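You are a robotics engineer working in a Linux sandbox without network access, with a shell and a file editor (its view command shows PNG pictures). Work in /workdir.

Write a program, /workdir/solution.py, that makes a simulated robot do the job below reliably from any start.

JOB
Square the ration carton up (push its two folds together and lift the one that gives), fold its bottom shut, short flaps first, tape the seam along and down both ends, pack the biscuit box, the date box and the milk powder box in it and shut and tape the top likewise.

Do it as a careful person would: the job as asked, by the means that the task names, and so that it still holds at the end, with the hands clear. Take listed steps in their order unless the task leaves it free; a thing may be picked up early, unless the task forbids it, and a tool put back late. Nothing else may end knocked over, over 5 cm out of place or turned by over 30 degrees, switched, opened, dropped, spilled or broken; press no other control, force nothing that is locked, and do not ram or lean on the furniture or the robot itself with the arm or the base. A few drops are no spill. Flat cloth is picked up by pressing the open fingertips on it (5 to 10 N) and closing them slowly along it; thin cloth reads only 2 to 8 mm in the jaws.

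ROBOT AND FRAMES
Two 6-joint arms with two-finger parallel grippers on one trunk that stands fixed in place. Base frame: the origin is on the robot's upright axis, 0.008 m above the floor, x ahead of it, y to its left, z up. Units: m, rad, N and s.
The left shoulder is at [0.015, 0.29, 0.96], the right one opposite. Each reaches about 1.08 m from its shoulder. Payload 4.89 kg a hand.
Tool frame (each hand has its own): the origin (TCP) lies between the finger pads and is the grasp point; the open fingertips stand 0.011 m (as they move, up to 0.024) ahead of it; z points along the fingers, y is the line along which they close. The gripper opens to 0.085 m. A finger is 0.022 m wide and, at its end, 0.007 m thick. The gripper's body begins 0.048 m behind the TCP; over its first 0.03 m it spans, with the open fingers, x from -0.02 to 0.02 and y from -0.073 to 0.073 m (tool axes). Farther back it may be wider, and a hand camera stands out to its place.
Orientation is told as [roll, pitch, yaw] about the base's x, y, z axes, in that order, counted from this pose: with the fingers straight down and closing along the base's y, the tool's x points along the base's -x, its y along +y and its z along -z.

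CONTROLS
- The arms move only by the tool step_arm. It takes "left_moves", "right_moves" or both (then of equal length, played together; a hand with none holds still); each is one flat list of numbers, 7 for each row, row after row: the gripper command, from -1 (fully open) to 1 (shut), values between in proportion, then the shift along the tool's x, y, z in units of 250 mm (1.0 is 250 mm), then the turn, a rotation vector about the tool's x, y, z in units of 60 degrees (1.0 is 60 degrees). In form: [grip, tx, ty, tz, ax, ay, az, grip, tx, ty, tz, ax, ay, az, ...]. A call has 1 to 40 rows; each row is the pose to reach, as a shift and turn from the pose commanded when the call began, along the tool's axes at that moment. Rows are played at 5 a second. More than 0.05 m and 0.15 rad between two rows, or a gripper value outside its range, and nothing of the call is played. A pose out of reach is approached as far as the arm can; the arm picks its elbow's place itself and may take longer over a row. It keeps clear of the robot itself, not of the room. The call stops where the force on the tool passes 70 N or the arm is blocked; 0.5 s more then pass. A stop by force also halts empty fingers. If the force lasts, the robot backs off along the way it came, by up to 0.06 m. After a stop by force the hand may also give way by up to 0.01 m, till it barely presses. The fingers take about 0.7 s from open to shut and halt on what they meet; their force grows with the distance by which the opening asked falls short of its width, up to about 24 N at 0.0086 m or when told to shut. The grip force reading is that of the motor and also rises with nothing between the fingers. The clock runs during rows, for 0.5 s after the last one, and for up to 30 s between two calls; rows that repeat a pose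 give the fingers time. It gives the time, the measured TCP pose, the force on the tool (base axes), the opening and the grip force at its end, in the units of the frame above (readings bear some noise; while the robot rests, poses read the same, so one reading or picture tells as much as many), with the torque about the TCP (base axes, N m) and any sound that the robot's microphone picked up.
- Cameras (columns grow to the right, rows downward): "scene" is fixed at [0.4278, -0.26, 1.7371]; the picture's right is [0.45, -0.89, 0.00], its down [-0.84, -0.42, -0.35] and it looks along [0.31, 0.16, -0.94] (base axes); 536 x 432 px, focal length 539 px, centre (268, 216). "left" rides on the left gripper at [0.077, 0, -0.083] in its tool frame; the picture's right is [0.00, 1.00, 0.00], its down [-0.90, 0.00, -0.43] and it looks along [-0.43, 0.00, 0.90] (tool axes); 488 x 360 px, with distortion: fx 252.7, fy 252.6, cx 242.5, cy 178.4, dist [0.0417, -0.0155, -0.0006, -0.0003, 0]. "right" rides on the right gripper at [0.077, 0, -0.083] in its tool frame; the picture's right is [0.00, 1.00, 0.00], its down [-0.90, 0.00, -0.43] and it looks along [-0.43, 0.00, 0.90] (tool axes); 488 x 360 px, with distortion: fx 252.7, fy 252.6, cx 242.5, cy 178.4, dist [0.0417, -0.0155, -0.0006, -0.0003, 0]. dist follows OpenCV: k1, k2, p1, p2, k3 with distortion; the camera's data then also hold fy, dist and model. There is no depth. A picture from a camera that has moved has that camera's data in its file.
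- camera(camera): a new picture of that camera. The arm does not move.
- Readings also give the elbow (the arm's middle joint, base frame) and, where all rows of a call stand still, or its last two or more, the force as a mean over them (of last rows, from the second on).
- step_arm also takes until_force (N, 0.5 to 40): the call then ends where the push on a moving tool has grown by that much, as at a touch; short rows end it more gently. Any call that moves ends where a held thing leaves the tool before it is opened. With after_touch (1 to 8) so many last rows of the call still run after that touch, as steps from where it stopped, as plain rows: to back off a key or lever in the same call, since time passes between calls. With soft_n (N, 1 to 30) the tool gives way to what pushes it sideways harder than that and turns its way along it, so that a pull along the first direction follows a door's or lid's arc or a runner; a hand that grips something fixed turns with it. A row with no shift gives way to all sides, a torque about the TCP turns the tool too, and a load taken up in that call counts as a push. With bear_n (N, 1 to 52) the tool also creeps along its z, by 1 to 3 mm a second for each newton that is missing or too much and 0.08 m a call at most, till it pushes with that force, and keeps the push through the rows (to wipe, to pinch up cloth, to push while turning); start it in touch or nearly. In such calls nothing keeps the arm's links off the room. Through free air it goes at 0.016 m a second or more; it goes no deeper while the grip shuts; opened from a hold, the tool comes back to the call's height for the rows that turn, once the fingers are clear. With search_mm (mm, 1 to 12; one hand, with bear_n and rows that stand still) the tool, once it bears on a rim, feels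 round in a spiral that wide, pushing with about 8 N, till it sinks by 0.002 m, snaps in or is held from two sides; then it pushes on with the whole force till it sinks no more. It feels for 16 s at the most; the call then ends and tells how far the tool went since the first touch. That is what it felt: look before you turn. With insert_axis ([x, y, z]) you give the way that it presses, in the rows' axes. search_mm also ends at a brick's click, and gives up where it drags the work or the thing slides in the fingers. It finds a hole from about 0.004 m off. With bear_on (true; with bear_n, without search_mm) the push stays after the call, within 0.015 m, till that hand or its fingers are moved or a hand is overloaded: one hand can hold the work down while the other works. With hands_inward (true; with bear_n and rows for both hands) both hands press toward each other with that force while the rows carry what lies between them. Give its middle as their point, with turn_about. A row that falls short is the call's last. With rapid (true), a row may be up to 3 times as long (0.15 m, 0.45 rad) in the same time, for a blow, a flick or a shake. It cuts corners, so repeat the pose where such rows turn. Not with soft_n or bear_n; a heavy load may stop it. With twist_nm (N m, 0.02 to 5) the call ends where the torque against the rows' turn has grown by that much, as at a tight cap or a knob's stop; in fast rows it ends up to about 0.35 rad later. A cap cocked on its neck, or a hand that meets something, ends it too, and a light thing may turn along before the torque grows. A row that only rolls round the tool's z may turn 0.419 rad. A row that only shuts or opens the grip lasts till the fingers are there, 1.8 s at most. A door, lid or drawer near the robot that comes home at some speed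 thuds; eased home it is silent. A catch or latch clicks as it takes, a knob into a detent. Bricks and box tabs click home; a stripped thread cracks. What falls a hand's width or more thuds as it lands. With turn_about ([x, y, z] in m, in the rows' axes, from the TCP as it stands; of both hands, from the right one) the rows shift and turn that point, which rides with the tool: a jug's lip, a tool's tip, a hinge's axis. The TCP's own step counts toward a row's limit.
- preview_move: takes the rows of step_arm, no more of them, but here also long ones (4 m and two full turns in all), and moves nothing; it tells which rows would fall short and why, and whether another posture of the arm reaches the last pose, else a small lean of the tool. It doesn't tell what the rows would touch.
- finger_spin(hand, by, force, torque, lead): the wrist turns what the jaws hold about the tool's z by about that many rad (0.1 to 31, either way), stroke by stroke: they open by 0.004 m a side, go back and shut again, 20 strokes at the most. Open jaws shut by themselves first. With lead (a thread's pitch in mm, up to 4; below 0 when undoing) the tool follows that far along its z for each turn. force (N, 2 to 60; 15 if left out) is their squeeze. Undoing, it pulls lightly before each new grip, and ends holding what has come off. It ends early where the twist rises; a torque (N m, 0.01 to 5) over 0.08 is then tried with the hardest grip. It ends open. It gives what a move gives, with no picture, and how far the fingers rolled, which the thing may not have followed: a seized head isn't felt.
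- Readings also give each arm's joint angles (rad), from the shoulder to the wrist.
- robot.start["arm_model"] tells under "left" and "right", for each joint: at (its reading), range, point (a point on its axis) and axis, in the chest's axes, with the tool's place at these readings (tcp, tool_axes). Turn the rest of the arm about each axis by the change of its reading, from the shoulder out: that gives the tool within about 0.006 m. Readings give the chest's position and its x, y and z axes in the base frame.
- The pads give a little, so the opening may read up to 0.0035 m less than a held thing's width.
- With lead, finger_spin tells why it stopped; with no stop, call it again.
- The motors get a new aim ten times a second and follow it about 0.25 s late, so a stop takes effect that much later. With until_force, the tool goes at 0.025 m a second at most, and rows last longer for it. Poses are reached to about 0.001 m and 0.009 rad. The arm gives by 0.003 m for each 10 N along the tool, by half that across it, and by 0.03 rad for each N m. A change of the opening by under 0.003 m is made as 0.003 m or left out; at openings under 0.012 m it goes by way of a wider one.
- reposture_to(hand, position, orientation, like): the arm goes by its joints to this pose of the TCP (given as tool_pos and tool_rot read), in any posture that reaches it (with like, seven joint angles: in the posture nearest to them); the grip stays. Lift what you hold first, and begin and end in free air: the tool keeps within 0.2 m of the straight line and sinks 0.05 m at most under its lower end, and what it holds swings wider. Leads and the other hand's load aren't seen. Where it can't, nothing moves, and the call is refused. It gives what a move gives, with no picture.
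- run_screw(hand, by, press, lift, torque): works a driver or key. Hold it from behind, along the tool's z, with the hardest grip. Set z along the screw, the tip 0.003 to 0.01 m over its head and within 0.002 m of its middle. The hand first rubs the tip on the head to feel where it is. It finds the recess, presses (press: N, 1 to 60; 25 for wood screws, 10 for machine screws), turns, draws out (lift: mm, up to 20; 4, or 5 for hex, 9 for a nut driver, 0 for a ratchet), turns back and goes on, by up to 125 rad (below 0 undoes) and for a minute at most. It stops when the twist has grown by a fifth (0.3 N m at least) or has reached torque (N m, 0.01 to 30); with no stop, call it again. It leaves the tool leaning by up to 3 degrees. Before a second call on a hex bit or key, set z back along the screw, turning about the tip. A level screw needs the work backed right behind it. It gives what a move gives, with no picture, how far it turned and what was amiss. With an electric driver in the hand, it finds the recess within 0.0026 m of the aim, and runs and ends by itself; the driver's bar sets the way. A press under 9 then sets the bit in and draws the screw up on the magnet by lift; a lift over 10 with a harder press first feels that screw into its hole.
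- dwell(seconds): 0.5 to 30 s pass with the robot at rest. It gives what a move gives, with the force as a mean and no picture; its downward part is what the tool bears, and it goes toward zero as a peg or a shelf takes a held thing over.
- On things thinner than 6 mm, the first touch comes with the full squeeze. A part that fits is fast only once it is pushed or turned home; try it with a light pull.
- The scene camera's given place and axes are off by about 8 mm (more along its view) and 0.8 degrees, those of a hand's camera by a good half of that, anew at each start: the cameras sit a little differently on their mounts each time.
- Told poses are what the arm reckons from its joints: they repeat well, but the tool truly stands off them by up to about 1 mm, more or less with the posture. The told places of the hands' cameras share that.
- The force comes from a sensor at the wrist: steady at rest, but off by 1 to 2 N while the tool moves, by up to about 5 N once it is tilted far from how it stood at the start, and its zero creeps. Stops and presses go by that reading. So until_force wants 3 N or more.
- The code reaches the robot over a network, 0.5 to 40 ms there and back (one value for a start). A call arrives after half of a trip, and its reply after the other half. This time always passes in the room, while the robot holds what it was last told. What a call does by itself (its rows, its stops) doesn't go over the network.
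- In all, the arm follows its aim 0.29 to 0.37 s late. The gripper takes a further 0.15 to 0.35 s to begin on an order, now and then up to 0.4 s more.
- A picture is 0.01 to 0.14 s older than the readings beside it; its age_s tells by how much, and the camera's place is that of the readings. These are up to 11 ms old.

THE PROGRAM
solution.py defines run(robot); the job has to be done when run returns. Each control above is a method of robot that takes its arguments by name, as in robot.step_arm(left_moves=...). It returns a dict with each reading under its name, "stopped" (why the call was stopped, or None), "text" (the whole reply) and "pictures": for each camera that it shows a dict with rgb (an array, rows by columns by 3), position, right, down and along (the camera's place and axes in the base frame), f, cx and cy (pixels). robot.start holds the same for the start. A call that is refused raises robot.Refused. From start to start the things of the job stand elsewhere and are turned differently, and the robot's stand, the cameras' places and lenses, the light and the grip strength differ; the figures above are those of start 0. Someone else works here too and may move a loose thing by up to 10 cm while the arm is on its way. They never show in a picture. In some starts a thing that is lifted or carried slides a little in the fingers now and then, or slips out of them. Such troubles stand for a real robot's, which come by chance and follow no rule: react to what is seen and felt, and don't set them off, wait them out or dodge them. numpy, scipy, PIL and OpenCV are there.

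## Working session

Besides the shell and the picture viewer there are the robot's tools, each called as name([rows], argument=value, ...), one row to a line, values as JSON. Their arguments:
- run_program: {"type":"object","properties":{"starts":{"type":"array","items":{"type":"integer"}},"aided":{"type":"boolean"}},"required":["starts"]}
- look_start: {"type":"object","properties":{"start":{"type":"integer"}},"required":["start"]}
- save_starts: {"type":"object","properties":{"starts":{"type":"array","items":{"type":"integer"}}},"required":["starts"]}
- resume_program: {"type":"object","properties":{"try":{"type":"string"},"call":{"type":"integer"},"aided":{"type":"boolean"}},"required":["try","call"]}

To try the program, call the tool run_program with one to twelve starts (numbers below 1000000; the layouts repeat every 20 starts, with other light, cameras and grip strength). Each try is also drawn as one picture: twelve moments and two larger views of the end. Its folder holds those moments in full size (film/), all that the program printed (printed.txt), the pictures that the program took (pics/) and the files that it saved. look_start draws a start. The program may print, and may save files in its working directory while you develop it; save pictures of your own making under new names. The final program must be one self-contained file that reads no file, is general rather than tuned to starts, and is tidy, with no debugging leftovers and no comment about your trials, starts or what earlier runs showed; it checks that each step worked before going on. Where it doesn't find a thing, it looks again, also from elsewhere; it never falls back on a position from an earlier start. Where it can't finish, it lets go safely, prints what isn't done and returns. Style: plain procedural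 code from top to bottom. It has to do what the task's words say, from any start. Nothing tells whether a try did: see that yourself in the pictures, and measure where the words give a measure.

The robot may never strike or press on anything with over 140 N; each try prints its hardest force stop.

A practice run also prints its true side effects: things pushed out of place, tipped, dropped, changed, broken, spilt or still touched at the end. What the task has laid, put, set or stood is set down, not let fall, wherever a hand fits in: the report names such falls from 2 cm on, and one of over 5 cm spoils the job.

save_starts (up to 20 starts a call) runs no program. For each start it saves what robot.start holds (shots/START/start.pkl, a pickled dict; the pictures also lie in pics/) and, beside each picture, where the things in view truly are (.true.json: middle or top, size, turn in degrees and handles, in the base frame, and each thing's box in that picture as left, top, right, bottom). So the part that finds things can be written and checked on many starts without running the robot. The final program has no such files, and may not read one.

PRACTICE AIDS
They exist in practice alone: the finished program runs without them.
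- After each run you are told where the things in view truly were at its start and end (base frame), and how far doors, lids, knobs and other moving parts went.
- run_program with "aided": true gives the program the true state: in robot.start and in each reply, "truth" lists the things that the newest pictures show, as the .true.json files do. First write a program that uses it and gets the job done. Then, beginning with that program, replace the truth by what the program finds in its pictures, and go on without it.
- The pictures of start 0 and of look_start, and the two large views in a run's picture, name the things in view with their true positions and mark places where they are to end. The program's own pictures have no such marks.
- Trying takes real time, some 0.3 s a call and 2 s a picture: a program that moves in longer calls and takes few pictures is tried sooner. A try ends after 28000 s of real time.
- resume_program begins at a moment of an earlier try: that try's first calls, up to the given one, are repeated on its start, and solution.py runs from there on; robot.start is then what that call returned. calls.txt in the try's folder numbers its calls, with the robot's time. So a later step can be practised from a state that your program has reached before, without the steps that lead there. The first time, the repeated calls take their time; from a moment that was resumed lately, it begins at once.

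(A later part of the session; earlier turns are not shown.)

```bash
cd /workdir && cat p1.py
```

```text
"""Square the ration carton up, shut and tape its bottom, pack three boxes, shut and tape its top.

A pose is a pair (TCP position, matrix of the tool's axes). A thing on the table is a block:
a dict of its foot's middle 'at', the level direction 'axis' of its length, and its 'size'.
"""
import collections
import contextlib
import itertools
import re

import cv2
import numpy as np
from scipy.optimize import minimize
from scipy.spatial.transform import Rotation

UP = np.array([0.0, 0.0, 1.0])
SIDE = {'left': -1.0, 'right': 1.0}
JOINT_RANGE = np.array([[-2.967, 2.967], [-1.658, 1.954], [0.2, 2.85], [-1.151, 4.764], [0.2, 2.94], [-3.054, 3.054]])
CAMERA_ON_TOOL = np.array([0.077, 0.0, -0.083])
USUAL_TABLE_HEIGHT = 0.74  # serves for the first look, until the table has been felt
WORKSPACE_MIDDLE = (0.6, -0.15)  # the middle of the area that is searched for things
BETWEEN_THE_HANDS = (0.53, 0.03)  # where the two arms work together best
REAR_LIMIT = -0.21  # furniture may stand right behind the robot

# The carton: half lengths between its walls, and its outline in each way that it stands.
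HALF_LENGTH, HALF_WIDTH, HALF_BOARD = 0.122, 0.087, 0.002
FLAT = (0.414, 0.272, 0.008)
TUBE = (0.248, 0.268, 0.177)
BOTTOM_OPEN = (0.248, 0.178, 0.271)
BOTTOM_SHUT = (0.248, 0.178, 0.189)
ON_END = (0.186, 0.178, 0.247)
TOP_OPEN = (0.248, 0.178, 0.187)
TOP_SHUT = (0.248, 0.178, 0.106)
BOXES = {'biscuit box': (0.12, 0.05, 0.036), 'date box': (0.09, 0.054, 0.032), 'milk powder box': (0.11, 0.052, 0.04)}
OFF_CENTRE = (0, 0.008, -0.008, 0.016, -0.016, 0.024, -0.024)  # where along a thing the fingers may go in a tight spot
LEAFLET = (0.42, 0.193, 0.265)

# The tape gun's axes: toward its roller, toward its roll, along the roll's axle. Places count from the roller.
GUN_SIZE = (0.307, 0.125, 0.058)
GUN_MIDDLE = np.array([-0.1415, 0.0505, -0.029])
GUN_HUB = np.array([-0.1065, 0.0595, 0.025])
GUN_HANDLE = np.array([-0.232, 0.033, 0.0])
GUN_SPINE = np.array([[0, 0, 0], [-0.28, 0.033, 0], GUN_HUB * [1, 1, 0], GUN_MIDDLE * [1, 1, 0]])
GUN_UPRIGHT, GUN_LEANING = -5, 55

# How far the fingers slant toward the gun's roller: at best, and at least for taping. In a steeper hold the gun may sag.
BEST_SLANT, LEAST_SLANT = 48, 36
BEST_GRASP = (0, BEST_SLANT, 0)

# The gun rests on its side plate or, after a fall, heeled over by 90 or 180 degrees. For each of these:
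# where it is gripped, how wide it is there, and at what heel it is set down again.
GUN_GRIP = {0: np.array([-0.192, 0.033, 0.003]), 90: np.array([-0.118, 0.027, -0.002]), 180: np.array([-0.204, 0.033, 0.0])}
GUN_GRIP_WIDTH = {0: 0.022, 90: 0.052, 180: 0.022}
GUN_RIGHTED_TO = {0: 0, 90: 40, 180: 95}

S = {}  # the robot, its last reply, the hands' poses and loads, and what has been measured so far
THINGS = {}  # the things on the table by name, as last seen or set down


# ---------------------------------------------------------------- geometry

def unit(v):
    return np.asarray(v, float) / np.linalg.norm(v)


def level(v):
    return unit([v[0], v[1], 0.0])


def turn(axis, degrees):
    return Rotation.from_rotvec(unit(axis) * np.radians(degrees)).as_matrix()


def heading(degrees):
    return np.array([np.cos(np.radians(degrees)), np.sin(np.radians(degrees)), 0.0])


def leftward(v):
    return np.array([-v[1], v[0], 0.0])


def angle_from(a, b):
    return np.degrees(np.arctan2(leftward(a) @ b, a @ b))


def lean(toward, degrees):
    """Straight down, leant toward a level direction."""
    return -UP * np.cos(np.radians(degrees)) + level(toward) * np.sin(np.radians(degrees))


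def frame(z, y):
    z = unit(z)
    y = unit(y - z * (y @ z))
    return np.column_stack([np.cross(y, z), y, z])


def placed(point, axes, local):
    """The pose that puts this point of the tool at a point of the room."""
    return point - axes @ np.array(local, float), axes


def shifted(pose, by):
    return pose[0] + by, pose[1]


def resting(point, axes, normal, opening=0.0):
    """The pose with the fingertips just touching a plane, their middle over the point."""
    n = np.abs(axes.T @ normal)
    return placed(point + normal * (0.011 * n[0] + (opening / 2 + 0.007) * n[1]), axes, [0, 0, 0.024])


def block(at, axis, size):
    return {'at': np.array([at[0], at[1], S['table']]), 'axis': axis, 'size': size}


def block_axes(thing):
    return np.column_stack([thing['axis'], leftward(thing['axis']), UP])


def footprint(thing):
    grid = np.array(list(itertools.product(np.linspace(-0.5, 0.5, 9), np.linspace(-0.5, 0.5, 7), [0])))
    return thing['at'] + (grid * thing['size']) @ block_axes(thing).T


def distance(points, thing):
    """How far points lie outside a block; below zero inside it. The leaflet's face leans back from its foot."""
    local = (points - thing['at']) @ block_axes(thing)
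    length, width, height = thing['size']
    beyond = np.stack([abs(local[..., 0]) - length / 2, abs(local[..., 1]) - width / 2, local[..., 2] - height], -1)
    outside = np.linalg.norm(np.maximum(beyond, 0), axis=-1) + np.minimum(beyond.max(-1), 0)
    if thing['size'] == LEAFLET:
        return np.maximum(outside, 0.5 * local[..., 2] - 0.866 * (local[..., 1] + width / 2))
    return outside


def obstacles(*left_out):
    return [thing for name, thing in THINGS.items() if name not in (*left_out, *S['load'].values())]


def in_carton(thing):
    return thing['at'][2] > S['table'] + HALF_BOARD


def around_box(box):
    """What the hand keeps clear of at a box. Within the carton, the four walls count instead of the carton's bulk."""
    if not in_carton(box):
        return obstacles(*BOXES)
    carton = THINGS['carton']
    shifts = [block_axes(carton) @ (heading(angle) * np.subtract(carton['size'], 0.003)) for angle in range(0, 360, 90)]
    return obstacles('carton', *BOXES) + [dict(carton, at=carton['at'] + shift) for shift in shifts]


def gun_hold(slant, slide=0.0, heel=0):
    """The tool's pose in the axes of the gun that it holds."""
    return GUN_GRIP[heel] + [slide, 0, 0], turn(heading(0), heel) @ frame(lean(heading(0), slant), heading(-90))


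def on_held_gun(points, pose, hold):
    """Where points of the gun are in the room."""
    return pose[0] + (points - hold[0]) @ hold[1] @ pose[1].T


# ---------------------------------------------------------------- the arms' reach and bulk

def other(hand):
    return 'left' if hand == 'right' else 'right'


def shoulder(hand):
    return np.array([0.06, -0.42 * SIDE[hand], 0.96])


def joints(hand, pose):
    """The joint angles for a pose in the arm's usual posture, or None."""
    side, z = SIDE[hand], pose[1][:, 2]
    wrist = pose[0] - 0.242 * z - shoulder(hand)
    radius = np.hypot(wrist[0], wrist[1])
    if radius < 0.16:
        return None
    swing = np.arctan2(wrist[1], wrist[0]) - side * np.arcsin(0.134 / radius)
    ahead = heading(np.degrees(swing))
    link = unit(np.cross(z, leftward(ahead)))
    out, up = (wrist - 0.1 * link) @ ahead, wrist[2] - 0.1 * link[2]
    cosine = (out ** 2 + up ** 2 - 0.425 ** 2 - 0.392 ** 2) / (2 * 0.425 * 0.392)
    if abs(cosine) > 1:
        return None
    elbow = np.arccos(cosine)
    lift = np.arctan2(out, up) - np.arctan2(0.392 * np.sin(elbow), 0.425 + 0.392 * cosine)
    bend = (lift + elbow + np.arctan2(link[2], link @ ahead) + 1.33) % (2 * np.pi) - 1.33
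    tilt = np.arccos(np.clip(side * z @ leftward(ahead), -1, 1))
    roll = side * np.arctan2(np.cross(-link, pose[1][:, 0]) @ z, -link @ pose[1][:, 0])
    return np.array([side * swing, lift, elbow, bend, tilt, roll])


def balls(a, b, radius, count):
    return np.column_stack([np.linspace(a, b, count), np.full(count, radius)])


def arm_balls(hand, pose, load=None):
    """The arm, and the fingers or their load if named, as rows of x, y, z, radius; None out of reach."""
    q = joints(hand, pose)
    if q is None:
        return None
    p, (x, y, z) = pose[0], pose[1].T
    ahead = heading(np.degrees(SIDE[hand] * q[0]))
    aside = SIDE[hand] * leftward(ahead)
    elbow = shoulder(hand) + 0.425 * (np.sin(q[1]) * ahead + np.cos(q[1]) * UP)
    forearm = elbow + 0.392 * (np.sin(q[1] + q[2]) * ahead + np.cos(q[1] + q[2]) * UP)
    camera = p + pose[1] @ CAMERA_ON_TOOL
    parts = [balls(shoulder(hand) + 0.138 * aside, elbow + 0.138 * aside, 0.055, 8), balls(elbow, forearm, 0.042, 9),
             balls(forearm - 0.013 * aside, forearm + 0.134 * aside, 0.046, 4),
             balls(p - 0.262 * z, p - 0.11 * z, 0.046, 5),
             balls(p - 0.055 * z - 0.05 * y, p - 0.055 * z + 0.05 * y, 0.022, 4), balls(camera, camera, 0.02, 1)]
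    if load:
        parts.append(balls(p + 0.005 * z - 0.04 * y, p + 0.005 * z + 0.04 * y, 0.015, 4))
    if load in BOXES:
        parts.append(balls(p - 0.04 * x, p + 0.04 * x, 0.035, 3))
    if load == 'tape gun':
        places = on_held_gun(GUN_SPINE, pose, S['hold'])
        parts += [balls(places[0], places[1], 0.028, 8), balls(places[2], places[2], 0.062, 1)]
    return np.vstack(parts)


def arms_apart(a, b):
    """The gap between two arms. The robot keeps a wider berth around their upper links."""
    gaps = np.linalg.norm(a[:, None, :3] - b[None, :, :3], axis=2) - a[:, None, 3] - b[None, :, 3]
    return min(gaps.min() + 0.01, gaps[:8].min() - 0.025, gaps[:, :8].min() - 0.025)


def room(hand, pose, load=None, others=(), other_arm=None):
    """The arm's least distance from its joints' limits, itself, the table, the robot's stand and mast and the others."""
    arm = arm_balls(hand, pose, load)
    if arm is None:
        return -1.0
    points, q = arm[:, :3], joints(hand, pose)
    gaps = [points[:, 2] - S['table'], points[:, 0] - REAR_LIMIT, np.maximum(points[:, 0] - 0.18, points[:, 2] - 0.82),
            np.hypot(points[:, 0] + 0.13, points[:, 1]) - 0.08, *(distance(points, thing) for thing in others)]
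    from_pillar = np.linalg.norm(np.maximum(points[16] - shoulder(hand), [-1, -1, 0])) - 0.157
    least = min((np.min(gaps, axis=0) - arm[:, 3]).min(), from_pillar, arms_apart(arm[:8], arm[21:31]) - 0.017,
                0.1 * q[2] ** 2, 0.3 * min(*(q - JOINT_RANGE[:, 0]), *(JOINT_RANGE[:, 1] - q)))
    return least if other_arm is None else min(least, arms_apart(arm, other_arm))


# ---------------------------------------------------------------- moving

def require(condition, trouble):
    if not condition:
        raise RuntimeError(trouble)


def measured(hand):
    reply = S['reply']
    axes = Rotation.from_euler('xyz', reply[hand + '_tool_rot']).as_matrix() @ np.diag([-1.0, 1.0, -1.0])
    return np.array(reply[hand + '_tool_pos']), axes


def tare(*hands):
    for hand in hands:
        S['zero'][hand] = np.array(S['reply'][hand + '_wrist_force'])


def push(ways):
    """How hard the hands push along their ways, over their last reading in free air."""
    return np.mean([(S['zero'][hand] - S['reply'][hand + '_wrist_force']) @ way for hand, way in ways.items()])


def rows(hand, poses):
    start, axes = S[hand]
    numbers = []
    for position, orientation in poses:
        numbers += [1 - 2 * S['opening'][hand] / 0.085, *(axes.T @ (position - start) / 0.25),
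                    *(Rotation.from_matrix(axes.T @ orientation).as_rotvec() / np.radians(60))]
    return [float(number) for number in numbers]


def play(paths, until_force=None):
    """Move each hand through its list of poses. Tells whether a touch ended the move."""
    options = {'until_force': until_force} if until_force else {}
    done = 0
    while done < len(next(iter(paths.values()))):
        part = {hand: poses[done:done + 40] for hand, poses in paths.items()}
        reply = S['reply'] = S['robot'].step_arm(**{hand + '_moves': rows(hand, part[hand]) for hand in part}, **options)
        S['heard'].update(re.findall(r'\w+', ' '.join(re.findall(r'heard: (.*)', reply['text']))))
        stop = reply['stopped']
        for hand in SIDE:
            if stop or hand + ' hand out of reach' in reply['text']:
                S[hand] = measured(hand)
            elif hand in part:
                S[hand] = part[hand][-1]
        if not stop:
            require(all(np.linalg.norm(S[h][0] - part[h][-1][0]) < 0.01 for h in part), 'a pose was out of reach')
            done += 40
        elif 'left the tool' in stop:
            done += max(int(re.search(r'row (\d+)', stop).group(1)) - 2, 0)
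        else:
            require(until_force and 'limit' not in stop and 'blocked' not in stop, stop)
            return True
        for hand, load in S['load'].items():
            if load and not holding(hand):
                S['load'][hand], S['fallen'][load] = None, 0
                raise RuntimeError('the %s slipped out of the fingers' % load)
    return False


def holding(hand):
    width, force = S['reply'][hand + '_grip_width'], S['reply'][hand + '_gripper_force']
    return force > 2 if S['opening'][hand] > 0 else width > 0.0015


def move(goals, step=0.04, until_force=None):
    """Move each hand straight to its pose, by at most this step a row."""
    turns = {hand: Rotation.from_matrix(S[hand][1].T @ goal[1]).as_rotvec() for hand, goal in goals.items()}
    count = 1 + int(max(max(np.linalg.norm(goals[h][0] - S[h][0]) / step, np.linalg.norm(turns[h]) / 0.13) for h in goals))
    return play({h: [(S[h][0] + (goals[h][0] - S[h][0]) * t, S[h][1] @ Rotation.from_rotvec(turns[h] * t).as_matrix())
                     for t in np.arange(1, count + 1) / count] for h in goals}, until_force)


def nudge(shifts, step=0.04, until_force=None):
    return move({hand: shifted(S[hand], by) for hand, by in shifts.items()}, step, until_force)


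def approach(goals):
    require(not move(goals, 0.005, 7), 'the fingers met something on their way')


def grip(openings):
    S['opening'].update(openings)
    play({hand: [S[hand]] for hand in openings})


def touch_down(hand, depth, force=4):
    return nudge({hand: -depth * UP}, 0.002, force)


def press(ways, force, reach=0.025):
    """Creep the hands along their ways till they push with this force."""
    gone = 0.0
    for _ in range(25):
        missing = force - push(ways)
        if abs(missing) < 0.7 + 0.06 * force:
            return
        step = np.clip(missing * 0.00035, -0.005, 0.005)
        gone += step
        require(abs(gone) < reach, 'a hand did not find the surface that it was to press on')
        nudge({hand: way * step for hand, way in ways.items()}, 0.002)
    raise RuntimeError('what a hand presses on keeps giving way')


def leg(hand, start, goal):
    """Poses on a straight line, with the last joint rolling evenly within its range."""
    ends = joints(hand, start), joints(hand, goal)
    if ends[0] is None or ends[1] is None:
        return None
    pivot = np.cross(start[1][:, 2], goal[1][:, 2]) + 1e-9
    tilt = np.arctan2(np.linalg.norm(pivot), start[1][:, 2] @ goal[1][:, 2])
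    spin = tilt + abs(ends[1][5] - ends[0][5]) + abs(ends[1][0] - ends[0][0])
    count = 1 + int(max(np.linalg.norm(goal[0] - start[0]) / 0.035, spin / 0.11))
    poses = [start]
    for t in np.arange(1, count + 1) / count:
< truncated lines 360-395 >
...     if all(legs):
            path = sum(legs, [])
            rooms, ramp = np.array([room(hand, pose, *around) for pose in path]), 0.002 * np.arange(len(path))
            lack = (np.minimum(np.minimum(ends[0] + ramp, ends[1] + ramp[::-1]), 0.03) - rooms).max()
            if lack < least_lack and rooms.min() > min(*ends, 0.004) - 0.008:
                best, least_lack = path + [goal], lack
            if least_lack < 0.005:
                break
    return best


def go(hand, goal):
    path = route(hand, goal)
    require(path, 'no clear way for the %s hand' % hand)
    play({hand: path})
    if np.linalg.norm(measured(hand)[0] - goal[0]) > 0.0015:
        S[hand] = measured(hand)[0], goal[1]
        move({hand: goal})


def go_home(*hands):
    for hand in hands:
        if np.linalg.norm(S[hand][0] - home(hand)[0]) > 0.01:
            go(hand, home(hand))


# ---------------------------------------------------------------- seeing

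def picture(camera):
    """A new picture, with its brightness and its tint (log red over green, green over blue) freed of the cast."""
    pic = dict(S['robot'].camera(camera=camera)['pictures'][camera])
    pic['position'] = pic['position'] + (measured(camera)[1] if camera in SIDE else np.eye(3)) @ S['mount'][camera]
    logs = np.log(cv2.GaussianBlur(pic['rgb'].astype(np.float32), (0, 0), 0.8) + 8)
    tint = logs[..., :2] - logs[..., 1:]
    if camera not in S['cast']:
        lit = tint[(pic['rgb'].max(2) > 50) & (pic['rgb'].max(2) < 245)]
        S['cast'][camera] = np.zeros(2)
        for spread in (0.25, 0.12, 0.08):
            S['cast'][camera] = np.median(lit[np.linalg.norm(lit - S['cast'][camera], axis=1) < spread], axis=0)
    pic['tint'], pic['light'] = tint - S['cast'][camera], logs[..., 0].copy()
    return pic


def project(pic, points):
    d = points - pic['position']
    depth = np.maximum(d @ pic['along'], 1e-3)
    x, y = d @ pic['right'] / depth, d @ pic['down'] / depth
    if 'dist' in pic:
        k1, k2, p1, p2, k3 = pic['dist']
        r2 = np.minimum(x * x + y * y, 2.5)
        radial = 1 + r2 * (k1 + r2 * (k2 + r2 * k3))
        x, y = x * radial + 2 * p1 * x * y + p2 * (r2 + 2 * x * x), y * radial + p1 * (r2 + 2 * y * y) + 2 * p2 * x * y
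    return pic['f'] * x + pic['cx'], pic.get('fy', pic['f']) * y + pic['cy']


def sample(pic, image, points, outside=0.0):
    """The image's values where a two-way array of points shows in the picture."""
    u, v = (np.clip(w, -9, 9999).astype(np.float32) for w in project(pic, points))
    return cv2.remap(image.astype(np.float32), u, v, cv2.INTER_LINEAR, borderValue=outside)


def plane(middle, axis, half, cell):
    """A level grid of points; its columns run along the axis."""
    marks = np.arange(-int(half / cell), int(half / cell) + 1) * cell
    return middle + marks[None, :, None] * axis + marks[:, None, None] * leftward(axis)


def filled(mask):
    """The mask with its holes and bays filled, so that a box's label counts as the box."""
    mask = cv2.morphologyEx(mask.astype(np.uint8), cv2.MORPH_CLOSE, np.ones((5, 5), np.uint8))
    for contour in cv2.findContours(mask, cv2.RETR_EXTERNAL, cv2.CHAIN_APPROX_SIMPLE)[0]:
        cv2.fillConvexPoly(mask, cv2.convexHull(contour), 1)
    return mask


def colour(pic, name):
    """Where the picture has a thing's colour, from 0 to 1."""
    a, b = pic['tint'][..., 0], pic['tint'][..., 1]
    if name == 'carton':
        return np.clip((a + b - 0.16) / 0.2, 0, 1) * ((b < 2.8 * a) & (b > 0.6 * a))
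    if name == 'tape gun':
        return (a > 0.25) & (b < 0.45 * a)
    return filled({'biscuit box': (b > 0.42) & (b > 3 * abs(a)), 'date box': (a < -0.15) & (b > 0.1),
                   'milk powder box': (a < -0.12) & (b < -0.2) & (b < 0.45 * a - 0.1)}[name])


def ring_contrast(cover, length, width, ring):
    """At each cell, the cover just inside a rectangle about it less the cover just outside. Sizes are in cells."""
    shapes = [(2 * round(length / 2) + 1 + 2 * more, 2 * round(width / 2) + 1 + 2 * more) for more in (-ring, 0, ring)]
    sums = [cv2.boxFilter(cover, -1, shape, normalize=False, borderType=cv2.BORDER_CONSTANT) for shape in shapes]
    areas = np.prod(shapes, axis=1)
    return (sums[1] - sums[0]) / (areas[1] - areas[0]) - (sums[2] - sums[1]) / (areas[2] - areas[1])


def fit_outline(pic, mask, guess, reach, spread, heights):
    """The block near the guess whose outline at these heights fits the mask best, with a 'fit' from 0 to 1."""
    length, width, _ = guess['size']
    coarse = min(width / 10, 0.008)
    best = guess
    for ring, within, angles, slacks in ((2, reach, np.arange(-spread, spread + 1, 5), [0]),
                                         (10, 2 * coarse, np.arange(-4, 4.1, 0.5) if spread else [0], range(-6, 7, 2))):
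        around, best, cell = best, {'fit': -np.inf}, 2 * coarse / ring
        for angle in angles:
            axis = turn(UP, angle) @ around['axis']
            points = plane(block(around['at'], axis, None)['at'], axis, within + length / 2 + 4 * coarse, cell)
            cover = np.min([sample(pic, mask, points + height * UP, 0.5) for height in heights], axis=0)
            cover = cv2.GaussianBlur(cover, (0, 0), 0.2 * ring)
            beyond = np.linalg.norm((points - around['at'])[..., :2], axis=-1) > within
            for slack in slacks:
                fit = ring_contrast(cover, length / cell + slack, width / cell + slack, ring) - beyond
                peak = np.unravel_index(fit.argmax(), fit.shape)
                if fit[peak] > best['fit']:
                    best = dict(block(points[peak], axis, guess['size']), fit=fit[peak])
    return best


def silhouette(pic, foot, rise):
    """Where the picture would show a body with this foot and these rising edges, from 0 to 1."""
    corners = np.column_stack(project(pic, np.vstack([footprint(foot), footprint(foot) + rise])))
    hull = cv2.convexHull((16 * np.clip(corners, -2000, 2000)).astype(np.int32))
    return cv2.fillConvexPoly(np.zeros(pic['light'].shape, np.uint8), hull, 255, cv2.LINE_AA, 4) / 255


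def see_walls(pics, guess):
    """The carton on its side, from its silhouettes: the wall that it lies on, and the angle of the two that rise."""
    masks = [colour(pic, 'carton') - 0.4 for pic in pics]

    def floor(x, y, angle):
        return block(guess['at'] + [x, y, 0], turn(UP, angle) @ guess['axis'], TUBE)

    def misfit(numbers):
        tube = floor(*numbers[:3])
        rise = -0.175 * lean(tube['axis'], numbers[3] - 90)
        return -sum((silhouette(pic, tube, rise) * mask).sum() for pic, mask in zip(pics, masks))

    starts = [np.array([0, 0, 0, wall]) + np.eye(5, 4) * [0.03, 0.03, 6, 10] for wall in range(15, 170, 30)]
    fits = [minimize(misfit, start[-1], method='Nelder-Mead', options={'initial_simplex': start, 'xatol': 0.05, 'fatol': 2})
            for start in starts]
    best = min(fits, key=lambda fit: fit.fun)
    require(best.fun < -0.08 * masks[0].size, 'the carton cannot be made out')
    return floor(*best.x[:3]), best.x[3]


def see_gun(pic, near, reach):
    """The gun, from the red hub of its roll and its red handle."""
    mask, height = colour(pic, 'tape gun'), GUN_HUB[2] - GUN_MIDDLE[2]
    hub = fit_outline(pic, mask, block(near, heading(0), (0.068, 0.068, height)), reach, 0, [height])
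    angles = np.arange(0, 360, 0.5)
    grid = GUN_HANDLE - GUN_HUB + list(itertools.product(np.linspace(-0.04, 0.05, 10), np.linspace(-0.014, 0.014, 9), [0]))
    cover = sample(pic, mask, np.array([hub['at'] + height * UP + grid @ turn(UP, a).T for a in angles])).mean(1)
    weights = np.maximum(cover - 0.5 * cover.max(), 1e-9) * (np.cos(np.radians(angles - angles[cover.argmax()])) > 0.9)
    gun = block(hub['at'], unit(weights @ [heading(a) for a in angles]), GUN_SIZE)
    gun['at'] += block_axes(gun) @ ((GUN_MIDDLE - GUN_HUB) * [1, 1, 0])
    return dict(gun, heel=0, fit=min(hub['fit'] + 0.1, cover.max()))


def see_fallen_gun(pic, near, reach):
    """The gun on edge or upside down, from its red handle and from where its brown roll shows."""
    handle = fit_outline(pic, colour(pic, 'tape gun'), block(near, heading(0), (0.112, 0.027, 0.04)), reach, 90, [0.035])
    arc = np.array([heading(angle) for angle in range(-150, -29, 10)])
    on_edge = 90, 0.086, 0, 0.13, 0.053 * arc @ turn(heading(0), 90) + [0.035, 0, 0.053]
    upside_down = 180, 0.097, -0.0175, 0.065, 0.046 * arc + [0.035, -0.009, 0.05]
    guns = []
    for axis, (heel, ahead, aside, height, roll) in itertools.product((handle['axis'], -handle['axis']), (on_edge, upside_down)):
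        gun = block(handle['at'] + ahead * axis + aside * leftward(axis), axis, (*GUN_SIZE[:2], height))
        cover = sample(pic, colour(pic, 'carton'), gun['at'] + roll[None] @ block_axes(gun).T).mean()
        guns.append(dict(gun, heel=heel, fit=(handle['fit'] + 0.2) * cover))
    return max(guns, key=lambda gun: gun['fit'])


def see_hold(pic):
    """The fingers' slant on the gun and how far they have slid along it, from the rim of its red hub; or None."""
    mask = cv2.GaussianBlur(colour(pic, 'tape gun').astype(np.float32), (0, 0), 2)
    circle = np.array([heading(angle) for angle in range(0, 360, 6)])
    rings = np.array([GUN_HUB + [0, aside / 1000, 0] + radius * circle for aside in range(-8, 9) for radius in (0.0337, 0.0367)])
    pose = measured('right')

    def fit(hold):
        covers = sample(pic, mask, on_held_gun(rings, pose, gun_hold(*hold)), 0.5).mean(1)
        return max(covers[::2] - covers[1::2])

    best = max(itertools.product(range(10, 100), np.arange(-30, 31, 2) / 1000), key=fit)
    return best if fit(best) > 0.2 else None


def see_leaflet(pic, guess):
    """The leaflet, from its two rows of four brown drawings on blank paper."""
    columns, lines = np.array([-0.153, -0.051, 0.051, 0.153]), np.array([0.22, 0.635])
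    drawings = [*itertools.product([*(columns - 0.028), *(columns + 0.028)], lines),
                *itertools.product(columns, [*(lines - 0.075), *(lines + 0.075)])]
    paper = [*itertools.product(columns, [0.04, 0.42, 0.85]),
             *itertools.product([-0.25, -0.21, -0.102, 0, 0.102, 0.21, 0.25], lines)]
    carton = silhouette(pic, THINGS['carton'], THINGS['carton']['size'][2] * UP)
    mask = cv2.GaussianBlur(np.clip(pic['tint'].min(2) / 0.15, 0, 1) * (1 - carton), (0, 0), 2)
    feet = plane(guess['at'] - LEAFLET[1] / 2 * leftward(guess['axis']), guess['axis'], 0.25, 0.005)
    best = {'fit': -np.inf}
    for angle in np.arange(-40, 41, 1.5):
        axis = turn(UP, angle) @ guess['axis']
        slope = 0.15 * leftward(axis) + LEAFLET[2] * UP
        brown, blank = (np.mean([sample(pic, mask, feet + x * axis + v * slope) for x, v in spots], axis=0)
                        for spots in (drawings, paper))
        fit = 1.3 * (brown - blank)
        if fit.max() > best['fit']:
            foot = feet[np.unravel_index(fit.argmax(), fit.shape)]
            best = dict(block(foot + LEAFLET[1] / 2 * leftward(axis), axis, LEAFLET), fit=fit.max())
    return best


def see(pic, name, guess, reach):
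    """The thing as this picture shows it within reach of the guess, or None."""
    height = guess['size'][2]
    if name == 'tape gun':
        found = see_gun(pic, guess['at'], reach + 0.04)
        if found['fit'] < 0.5:
            found = max(found, see_fallen_gun(pic, guess['at'], reach + 0.1), key=lambda gun: gun['fit'])
    elif name == 'leaflet':
        found = see_leaflet(pic, guess)
    elif name == 'carton':
        found = fit_outline(pic, colour(pic, name), guess, reach, 60 if guess['size'] == FLAT else 40, [height])
    else:
        found = fit_outline(pic, colour(pic, name), dict(guess, size=BOXES[name]), reach, 90, [0, BOXES[name][2]])
    on_table = 'table top' not in S or distance(found['at'], S['table top']) < 0.05
    return found if found['fit'] > 0.35 and on_table else None


def see_in_carton(pic, name, carton):
    """A box that has been caught on top of the open carton's flaps or lies on its floor; or None."""
    floor = silhouette(pic, carton, 0.04 * UP) > 0.5
    inside, least_inside = floor & colour(pic, name), 0.08
    if name == 'biscuit box':  # the brown walls redden it; as the first box in, it is told by being unlike the floor
        lit = floor & (pic['light'] > np.median(pic['light'][floor]))
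        unlike = np.linalg.norm(cv2.GaussianBlur(pic['tint'], (0, 0), 0.7) - np.median(pic['tint'][lit], axis=0), axis=2)
        inside, least_inside = filled(cv2.medianBlur((lit & (unlike > 0.15)).astype(np.uint8), 5)), 0.3
    for mask, rest, least_fit in ((colour(pic, name), carton['size'][2], 0.55), (inside, 4 * HALF_BOARD, least_inside)):
        box = fit_outline(pic, mask, dict(carton, size=BOXES[name]), 0.15, 90, [rest, rest + BOXES[name][2]])
        if box['fit'] > least_fit:
            return dict(box, at=box['at'] + rest * UP)
    return None


def edge_lengths(pic, points):
    """For each row of a grid on the table, over how many cells a straight edge runs along it and is in view."""
    light = sample(pic, pic['light'], points)
    shown = cv2.erode(sample(pic, np.ones_like(pic['light']), points), np.ones((5, 5))) > 0.99
    across, along = (cv2.blur(cv2.Sobel(light, -1, *order), (9, 1)) / 8 for order in ((0, 1), (1, 0)))
    sharp = abs(across) > 1.6 * cv2.blur(abs(across), (1, 11)) + 0.004
    edge = cv2.dilate((sharp & (abs(across) > 3 * abs(along))).astype(np.uint8), np.ones((2, 1)))
    return (edge * shown).sum(1), shown.sum(1)


def see_table(pics):
    """The table's top as a block: out from the things on it to the first long edge, or as far as it is in view."""
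    cell, half = 0.004, 0.9
    leaflet = THINGS['leaflet']
    middle = (THINGS['carton']['at'] + leaflet['at']) / 2
    places = np.array([thing['at'] for thing in THINGS.values()]) - middle

    def edge(out, width):
        first = (places @ out).max() + 0.02
        marks = np.arange(first, half, cell)
        points = middle + marks[:, None, None] * out + np.arange(-width, width, cell)[None, :, None] * leftward(out)
        lengths = np.array([edge_lengths(pic, points) for pic in pics])
        share = (lengths[:, 0] / np.maximum(lengths[:, 1], 0.3 / cell)).max(0)
        ends = (share > max(0.55, 0.8 * share.max())) | (lengths[:, 1].max(0) < 0.15 / cell) | (marks == marks[-1])
        return share.max(), marks[ends.argmax()]

    turns = [turn(UP, angle) @ leaflet['axis'] for angle in np.arange(-16, 16.1, 0.4)]
    right = max(turns, key=lambda axis: edge(-leftward(axis), 0.45)[0] + edge(leftward(axis), 0.6)[0])
    back = leftward(right)
    to_right, to_left, to_back, to_front = (edge(*way)[1] for way in ((right, 0.25), (-right, 0.25), (back, 0.6), (-back, 0.45)))
    to_back = min(to_back, (footprint(leaflet) @ back).max() - middle @ back)
    centre = middle + right * (to_right - to_left) / 2 + back * (to_back - to_front) / 2
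    return block(centre, right, (to_right + to_left, to_back + to_front, 1.0))
```

```bash
cd /workdir && sed -n 355,400p p1.py; cat p2.py
```

```text
    tilt = np.arctan2(np.linalg.norm(pivot), start[1][:, 2] @ goal[1][:, 2])
    spin = tilt + abs(ends[1][5] - ends[0][5]) + abs(ends[1][0] - ends[0][0])
    count = 1 + int(max(np.linalg.norm(goal[0] - start[0]) / 0.035, spin / 0.11))
    poses = [start]
    for t in np.arange(1, count + 1) / count:
        position, axes = start[0] + (goal[0] - start[0]) * t, turn(pivot, np.degrees(tilt) * t) @ start[1]
        q = joints(hand, (position, axes))
        if q is None:
            return None
        axes = axes @ turn(UP, np.degrees(SIDE[hand] * (ends[0][5] + (ends[1][5] - ends[0][5]) * t - q[5])))
        if Rotation.from_matrix(poses[-1][1].T @ axes).magnitude() > 0.148:
            return None
        poses.append((position, axes))
    return poses[1:]


def home(hand):
    return np.array([0.42, -0.05 - 0.5 * SIDE[hand], 1.2]), frame(-UP, heading(90))


def surroundings(hand):
    idle = other(hand)
    return S['load'][hand] or 'fingers', obstacles(), arm_balls(idle, S[idle], S['load'][idle] or 'fingers')


def route(hand, goal):
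    """Poses through free air to the goal, by the first of some ways that keeps clear of everything; or None."""
    start, around = S[hand], surroundings(hand)
    ends = room(hand, start, *around), room(hand, goal, *around)
    ways = [[]]
    for back, height in itertools.product((0, 0.06, -0.08), S['table'] + np.array([0.16, 0.26, 0.36, 0.46, 0.56])):
        a, b = (shifted(pose, max(height - pose[0][2], 0.01) * UP + back * level(shoulder(hand) - pose[0]))
                for pose in (start, goal))
        ways += [[a], [b], [a, b]]
    detours = home(hand), shifted(home(hand), [0.15, 0.25 * SIDE[hand], 0])
    ways += [way[:1] + [detour] + way[1:] for detour in detours for way in ways]
    ways += [[shifted(start, 0.07 * heading(angle))] + way for way in ways[:16] for angle in range(0, 360, 45)]
    best, least_lack = None, np.inf
    for way in ways:
        legs = [leg(hand, a, b) for a, b in zip([start] + way, way + [goal])]
        if all(legs):
            path = sum(legs, [])
            rooms, ramp = np.array([room(hand, pose, *around) for pose in path]), 0.002 * np.arange(len(path))
            lack = (np.minimum(np.minimum(ends[0] + ramp, ends[1] + ramp[::-1]), 0.03) - rooms).max()
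            if lack < least_lack and rooms.min() > min(*ends, 0.004) - 0.008:
                best, least_lack = path + [goal], lack


# ---------------------------------------------------------------- the poses of the job

def viewpoint(hand, thing, axes=None):
    """The hand's camera straight over the thing, or as near to that as the arm reaches, its rows along one of the axes."""
    length, width, height = thing['size']
    eye = thing['at'] + (height + 0.2 + 0.58 * max(width, 0.65 * length)) * UP
    for back in np.arange(0, 0.3, 0.02):
        poses = [placed(eye + back * level(shoulder(hand) - eye), frame(lean(leftward(y), 17), y), CAMERA_ON_TOOL)
                 for y in axes or (thing['axis'], -thing['axis'])]
        poses = [pose for pose in poses if room(hand, pose, *surroundings(hand)) > 0.015]
        if poses:
            return min(poses, key=lambda pose: abs(joints(hand, pose)[5]))
    raise RuntimeError('the %s hand cannot get its camera over the place' % hand)


def flat_pose(hand, flat, out, height, tilt=0):
    """The fingertips' inner edges this far out from the flat carton's middle."""
    outward = SIDE[hand] * flat['axis']
    return placed(flat['at'] + out * outward + height * UP, frame(lean(-outward, tilt), -leftward(outward)), [-0.011, 0, 0.022])


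def fold_pose(hand, flat, angle, push=0.0):
    """The left fingers at the fold that stays; the right ones at the fold that rises, then on the wall under it."""
    if hand == 'left':
        return flat_pose(hand, flat, FLAT[0] / 2 - push, 0.0015, np.interp(angle, [35, 70], [0, 20]))
    out = np.interp(angle, [90, 100], [0.17, 0.15]) * np.cos(np.radians(angle))
    height = np.interp(angle, [50, 90], [0.17, 0.155]) * np.sin(np.radians(angle)) - np.interp(angle, [90, 135], [0.006, 0])
    return flat_pose(hand, flat, FLAT[0] / 2 - 0.17 + out - push, height)


def pin_pose(flat, out, height):
    """The left fingers in the carton's near mouth, over the flap that lies on the table."""
    inward = leftward(flat['axis'])
    point = flat['at'] - 0.035 * flat['axis'] - out * inward + height * UP
    return placed(point, frame(lean(inward, np.interp(out, [0.12, 0.16], [45, 25])), -flat['axis']), [0.011, 0, 0.022])


def roll_pose(hand, middle, across, half, angle):
    """The fingertips on a wall, half a span from the carton's middle, turned about the line between the hands."""
    outward = SIDE[hand] * across
    axes = turn(across, angle) @ frame(lean(-outward, 40), -leftward(outward))
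    return placed(middle + half * outward, axes, [-0.011, 0, 0.019])


def rim(carton):
    """The middle between the creases of the upper short flaps."""
    return carton['at'] + (0.184 if carton['size'] in (BOTTOM_OPEN, BOTTOM_SHUT) else 0.101) * UP


def carry_pose(hand, carton, lift):
    """The fingers around an upright short flap. A standing carton's axis points to the left hand's end."""
    return rim(carton) - SIDE[hand] * HALF_LENGTH * carton['axis'] + (0.068 + lift) * UP, frame(-UP, carton['axis'])


def flap_point(hinge, out, angle, radius, gap):
    """A point over the outer face of a flap that is folded in by this angle, and that face's normal."""
    folding = turn(leftward(out), -angle)
    return hinge + folding @ (radius * UP + (HALF_BOARD + gap) * out), folding @ out


def flap_pose(carton, flap, angle, gap=0.0):
    """The fingers on one of the four flaps, or pinching the near corner of the right one."""
    near, right = carton['axis'], leftward(carton['axis'])
    short, long = rim(carton), rim(carton) + 2 * HALF_BOARD * UP
    if flap == 'near':
        point, normal = flap_point(short + HALF_LENGTH * near, near, angle, np.interp(angle, [0, 90], [0.06, 0.04]), gap)
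        return resting(point, frame(lean(-near, np.interp(angle, [0, 70], [15, 45])), -right), normal)
    if flap == 'far':
        radius = np.interp(angle, [40, 90], [0.068, 0.0795])
        point, _ = flap_point(short - HALF_LENGTH * near - 0.011 * right, -near, angle, radius, gap)
        return placed(point, frame(lean(right, 10), near), [-0.011, -0.0425, 0.011])
    if flap == 'right':
        point, normal = flap_point(long + HALF_WIDTH * right - 0.03 * near, right, angle, 0.06, gap)
        return resting(point, frame(lean(-right, 30), near), normal)
    if flap == 'left':
        radius = np.interp(angle, [40, 90], [0.07, 0.062])
        point, _ = flap_point(long - HALF_WIDTH * right + 0.055 * near, -right, angle, radius, gap)
        return placed(point, frame(lean(-near, 20), -right), [0.011, 0.025, 0.021])
    point, _ = flap_point(long + HALF_WIDTH * right + 0.105 * near, right, angle, 0.075, -HALF_BOARD)
    return placed(point, turn(near, angle) @ frame(lean(-near, 40), -right), [0, 0, gap])


def steady_pose(carton, gap):
    """The left fingers on the shut carton, beside the seam."""
    near, right = carton['axis'], leftward(carton['axis'])
    return resting(rim(carton) + (0.006 + gap) * UP - 0.06 * right + 0.03 * near, frame(lean(right, 40), near), UP)


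def gun_pose(roller, axes, hold):
    return roller + axes @ hold[0], axes @ hold[1]


def lying_gun_pose(gun, grasp, gap=0.0, lift=0.0, righted=False):
    """The fingers on the gun as it rests on the table, or as it is righted there; or this gap short of it."""
    tilt, slant, swivel = grasp
    heel = GUN_RIGHTED_TO[gun['heel']] if righted else gun['heel']
    axes = block_axes(gun) @ turn(heading(0), -heel)
    middle = gun['at'] + (abs(axes[2]) @ GUN_SIZE / 2 + 0.025 * np.radians(abs(tilt)) + lift) * UP
    position, tool = gun_pose(middle - axes @ GUN_SPINE[-1], axes, gun_hold(slant, heel=gun['heel']))
    tool = turn(UP, swivel) @ turn(gun['axis'], tilt) @ tool
    return position + gap * (-tool[:, 2] if heel else UP), tool


def hovering_gun_pose(point, axes):
    """The pose with these axes that holds the gun's middle low over a point of the table."""
    spine = on_held_gun(GUN_SPINE, (np.zeros(3), axes), S['hold'])
    return point - spine[-1] * [1, 1, 0] + (0.085 - spine[:, 2].min()) * UP, axes


def tape_pose(carton, along, height, tilt):
    """The gun's roller this far from the middle of the seam, its handle tilted toward the near end."""
    near = carton['axis']
    forward, axle = lean(-near, tilt), leftward(near)
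    axes = np.column_stack([forward, np.cross(axle, forward), axle])
    return gun_pose(rim(carton) + along * near + (0.006 + height) * UP, axes, S['hold'])


def box_pose(box, tilt, lift):
    """The fingers across a box, a little past its middle, so that it hangs centred under the hand's bulk."""
    point = box['at'] + 0.01 * box['axis'] + (box['size'][2] - 0.008 + lift) * UP
    return point, frame(lean(box['axis'], tilt), leftward(box['axis']))


def berth(carton, size, along):
    """A box lying across the floor of the carton."""
    across = leftward(carton['axis'])
    return {'at': carton['at'] + along * carton['axis'] + 0.008 * across + 0.008 * UP, 'axis': across, 'size': size}


# ---------------------------------------------------------------- choosing places

def grown(thing, by_length, by_width):
    length, width, height = thing['size']
    return dict(thing, size=(length + 2 * by_length, width + 2 * by_width, height))


def clearances(thing, others=(), overhang=0.0):
    """How far a thing stands from the table's edges, the leaflet, the tape gun and each of the others."""
    points = footprint(thing)
    yield overhang - distance(points, S['table top']).max()
    for neighbour in (THINGS['leaflet'], grown(THINGS['tape gun'], 0.02, 0.02), *others):
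        yield distance(points, neighbour).min()


def gaps_around(thing, others):
    points = footprint(thing)
    return np.array([-distance(points, S['table top']).max(), *(distance(points, neighbour).min() for neighbour in others)])


def exceed(gaps, margin):
    return all(gap > margin for gap in gaps)


def offset(a, b):
    """How far the ends of a carton have to go from one place to the other."""
    return np.linalg.norm(a['at'] - b['at']) + 0.2 * np.linalg.norm(a['axis'] - b['axis'])


def between(a, b, share):
    axis = turn(UP, share * angle_from(a['axis'], b['axis'])) @ a['axis']
    return block(a['at'] + share * (b['at'] - a['at']), axis, a['size'])


def places_near(thing, step, reach, angles):
    """Places around a thing, the nearest first."""
    marks = np.arange(-reach, reach + step / 2, step)
    axes = [turn(UP, angle) @ thing['axis'] for angle in angles]
    places = [block(thing['at'] + [x, y, 0], axis, thing['size']) for x, y, axis in itertools.product(marks, marks, axes)]
    return sorted(places, key=lambda place: offset(place, thing))


def squaring_poses(flat):
    """The tightest moments from squaring to carrying: the left pose, the right pose and the right hand's load."""
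    tube = block(flat['at'] - HALF_WIDTH * flat['axis'], -flat['axis'], BOTTOM_OPEN)
    for angle in (3, 90, 145):
        yield pin_pose(flat, 0.12, 0.02), fold_pose('right', flat, angle), None
    yield pin_pose(flat, 0.14, 0.033), home('right'), None
    yield pin_pose(flat, 0.165, 0.06), home('right'), None
    yield fold_pose('left', flat, 3), fold_pose('right', flat, 3), None
    for height, angle in ((0.089, 40), (0.136, -50), (0.21, -50)):
        yield *(roll_pose(hand, tube['at'] + height * UP, flat['axis'], 0.16, angle) for hand in SIDE), None
    yield *(carry_pose(hand, tube, 0.07) for hand in SIDE), None


def closing_poses(site):
    """The same for shutting, taping, turning over and packing."""
    for size in (TOP_OPEN, BOTTOM_OPEN):
        carton = dict(site, size=size)
        for height in (-0.053, 0.05):
            yield flap_pose(carton, 'left', 90), tape_pose(carton, -0.149, height, GUN_UPRIGHT), 'tape gun'
        yield flap_pose(carton, 'left', 90), tape_pose(carton, -0.01, 0.012, GUN_UPRIGHT), None
        yield steady_pose(carton, 0), tape_pose(carton, 0.145, -0.05, GUN_LEANING), None
        yield steady_pose(carton, 0), tape_pose(carton, 0.145, 0.012, GUN_UPRIGHT), None
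        yield flap_pose(carton, 'near', 0, 0.02), flap_pose(carton, 'far', 0, 0.02), 'fingers'
        yield flap_pose(carton, 'corner', 0, 0.06), flap_pose(carton, 'far', 90), None
        yield flap_pose(carton, 'corner', 62, 0.06), flap_pose(carton, 'right', 62), None
        yield flap_pose(carton, 'left', 30), flap_pose(carton, 'right', 90), None
        yield *(carry_pose(hand, carton, 0.07) for hand in SIDE), None
    for height, angle in ((0.124, 40), (0.054, -50), (0.21, -50)):
        yield *(roll_pose(hand, site['at'] + height * UP, leftward(site['axis']), 0.13, angle) for hand in SIDE), None
    yield box_pose(berth(site, BOXES['date box'], -0.04), 0, 0), home('right'), None


def site_gaps(site, poses):
    """The gaps that are left around the carton and the arms at a site."""
    fixed = obstacles('carton', *BOXES)
    yield from clearances(site, overhang=0.01)
    for left, right, load in poses(site):
        yield room('left', left, None, fixed)
        yield room('right', right, load, fixed, arm_balls('left', left))
    if site['size'] == FLAT:
        links = arm_balls('left', pin_pose(site, 0.12, 0.004))[:21]
        yield (distance(links[:, :3], dict(site, size=(FLAT[0], *TUBE[1:]))) - links[:, 3]).min()


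def low_parts(site, poses):
    """The patches of the table where the hands come lower than a box is high."""
    parts = np.vstack([arm_balls(hand, pose, load if hand == 'right' and load else 'fingers')
                       for *pair, load in poses(site) for hand, pose in zip(SIDE, pair)])
    return [block(part, site['axis'], (2 * part[3] + 0.01, 2 * part[3] + 0.01, 1.0))
            for part in parts if part[2] - part[3] < S['table'] + 0.055]


def find_site(wish, poses):
    """The place nearest to the wish that leaves ample room for these poses, or else the one that leaves most."""
    best, margin = wish, -0.03
    for step, reach, angles in ((0.02, 0.3, range(-30, 31, 10)), (0.005, 0.03, range(-8, 9, 2))):
        for site in places_near(best, step, reach, angles):
            if exceed(site_gaps(site, poses), margin + 0.001):
                best, margin = site, min(site_gaps(site, poses))
                if margin > 0.022:
                    return best
    require(margin > -0.005, 'there is no room on the table to work on the carton')
    return best
```

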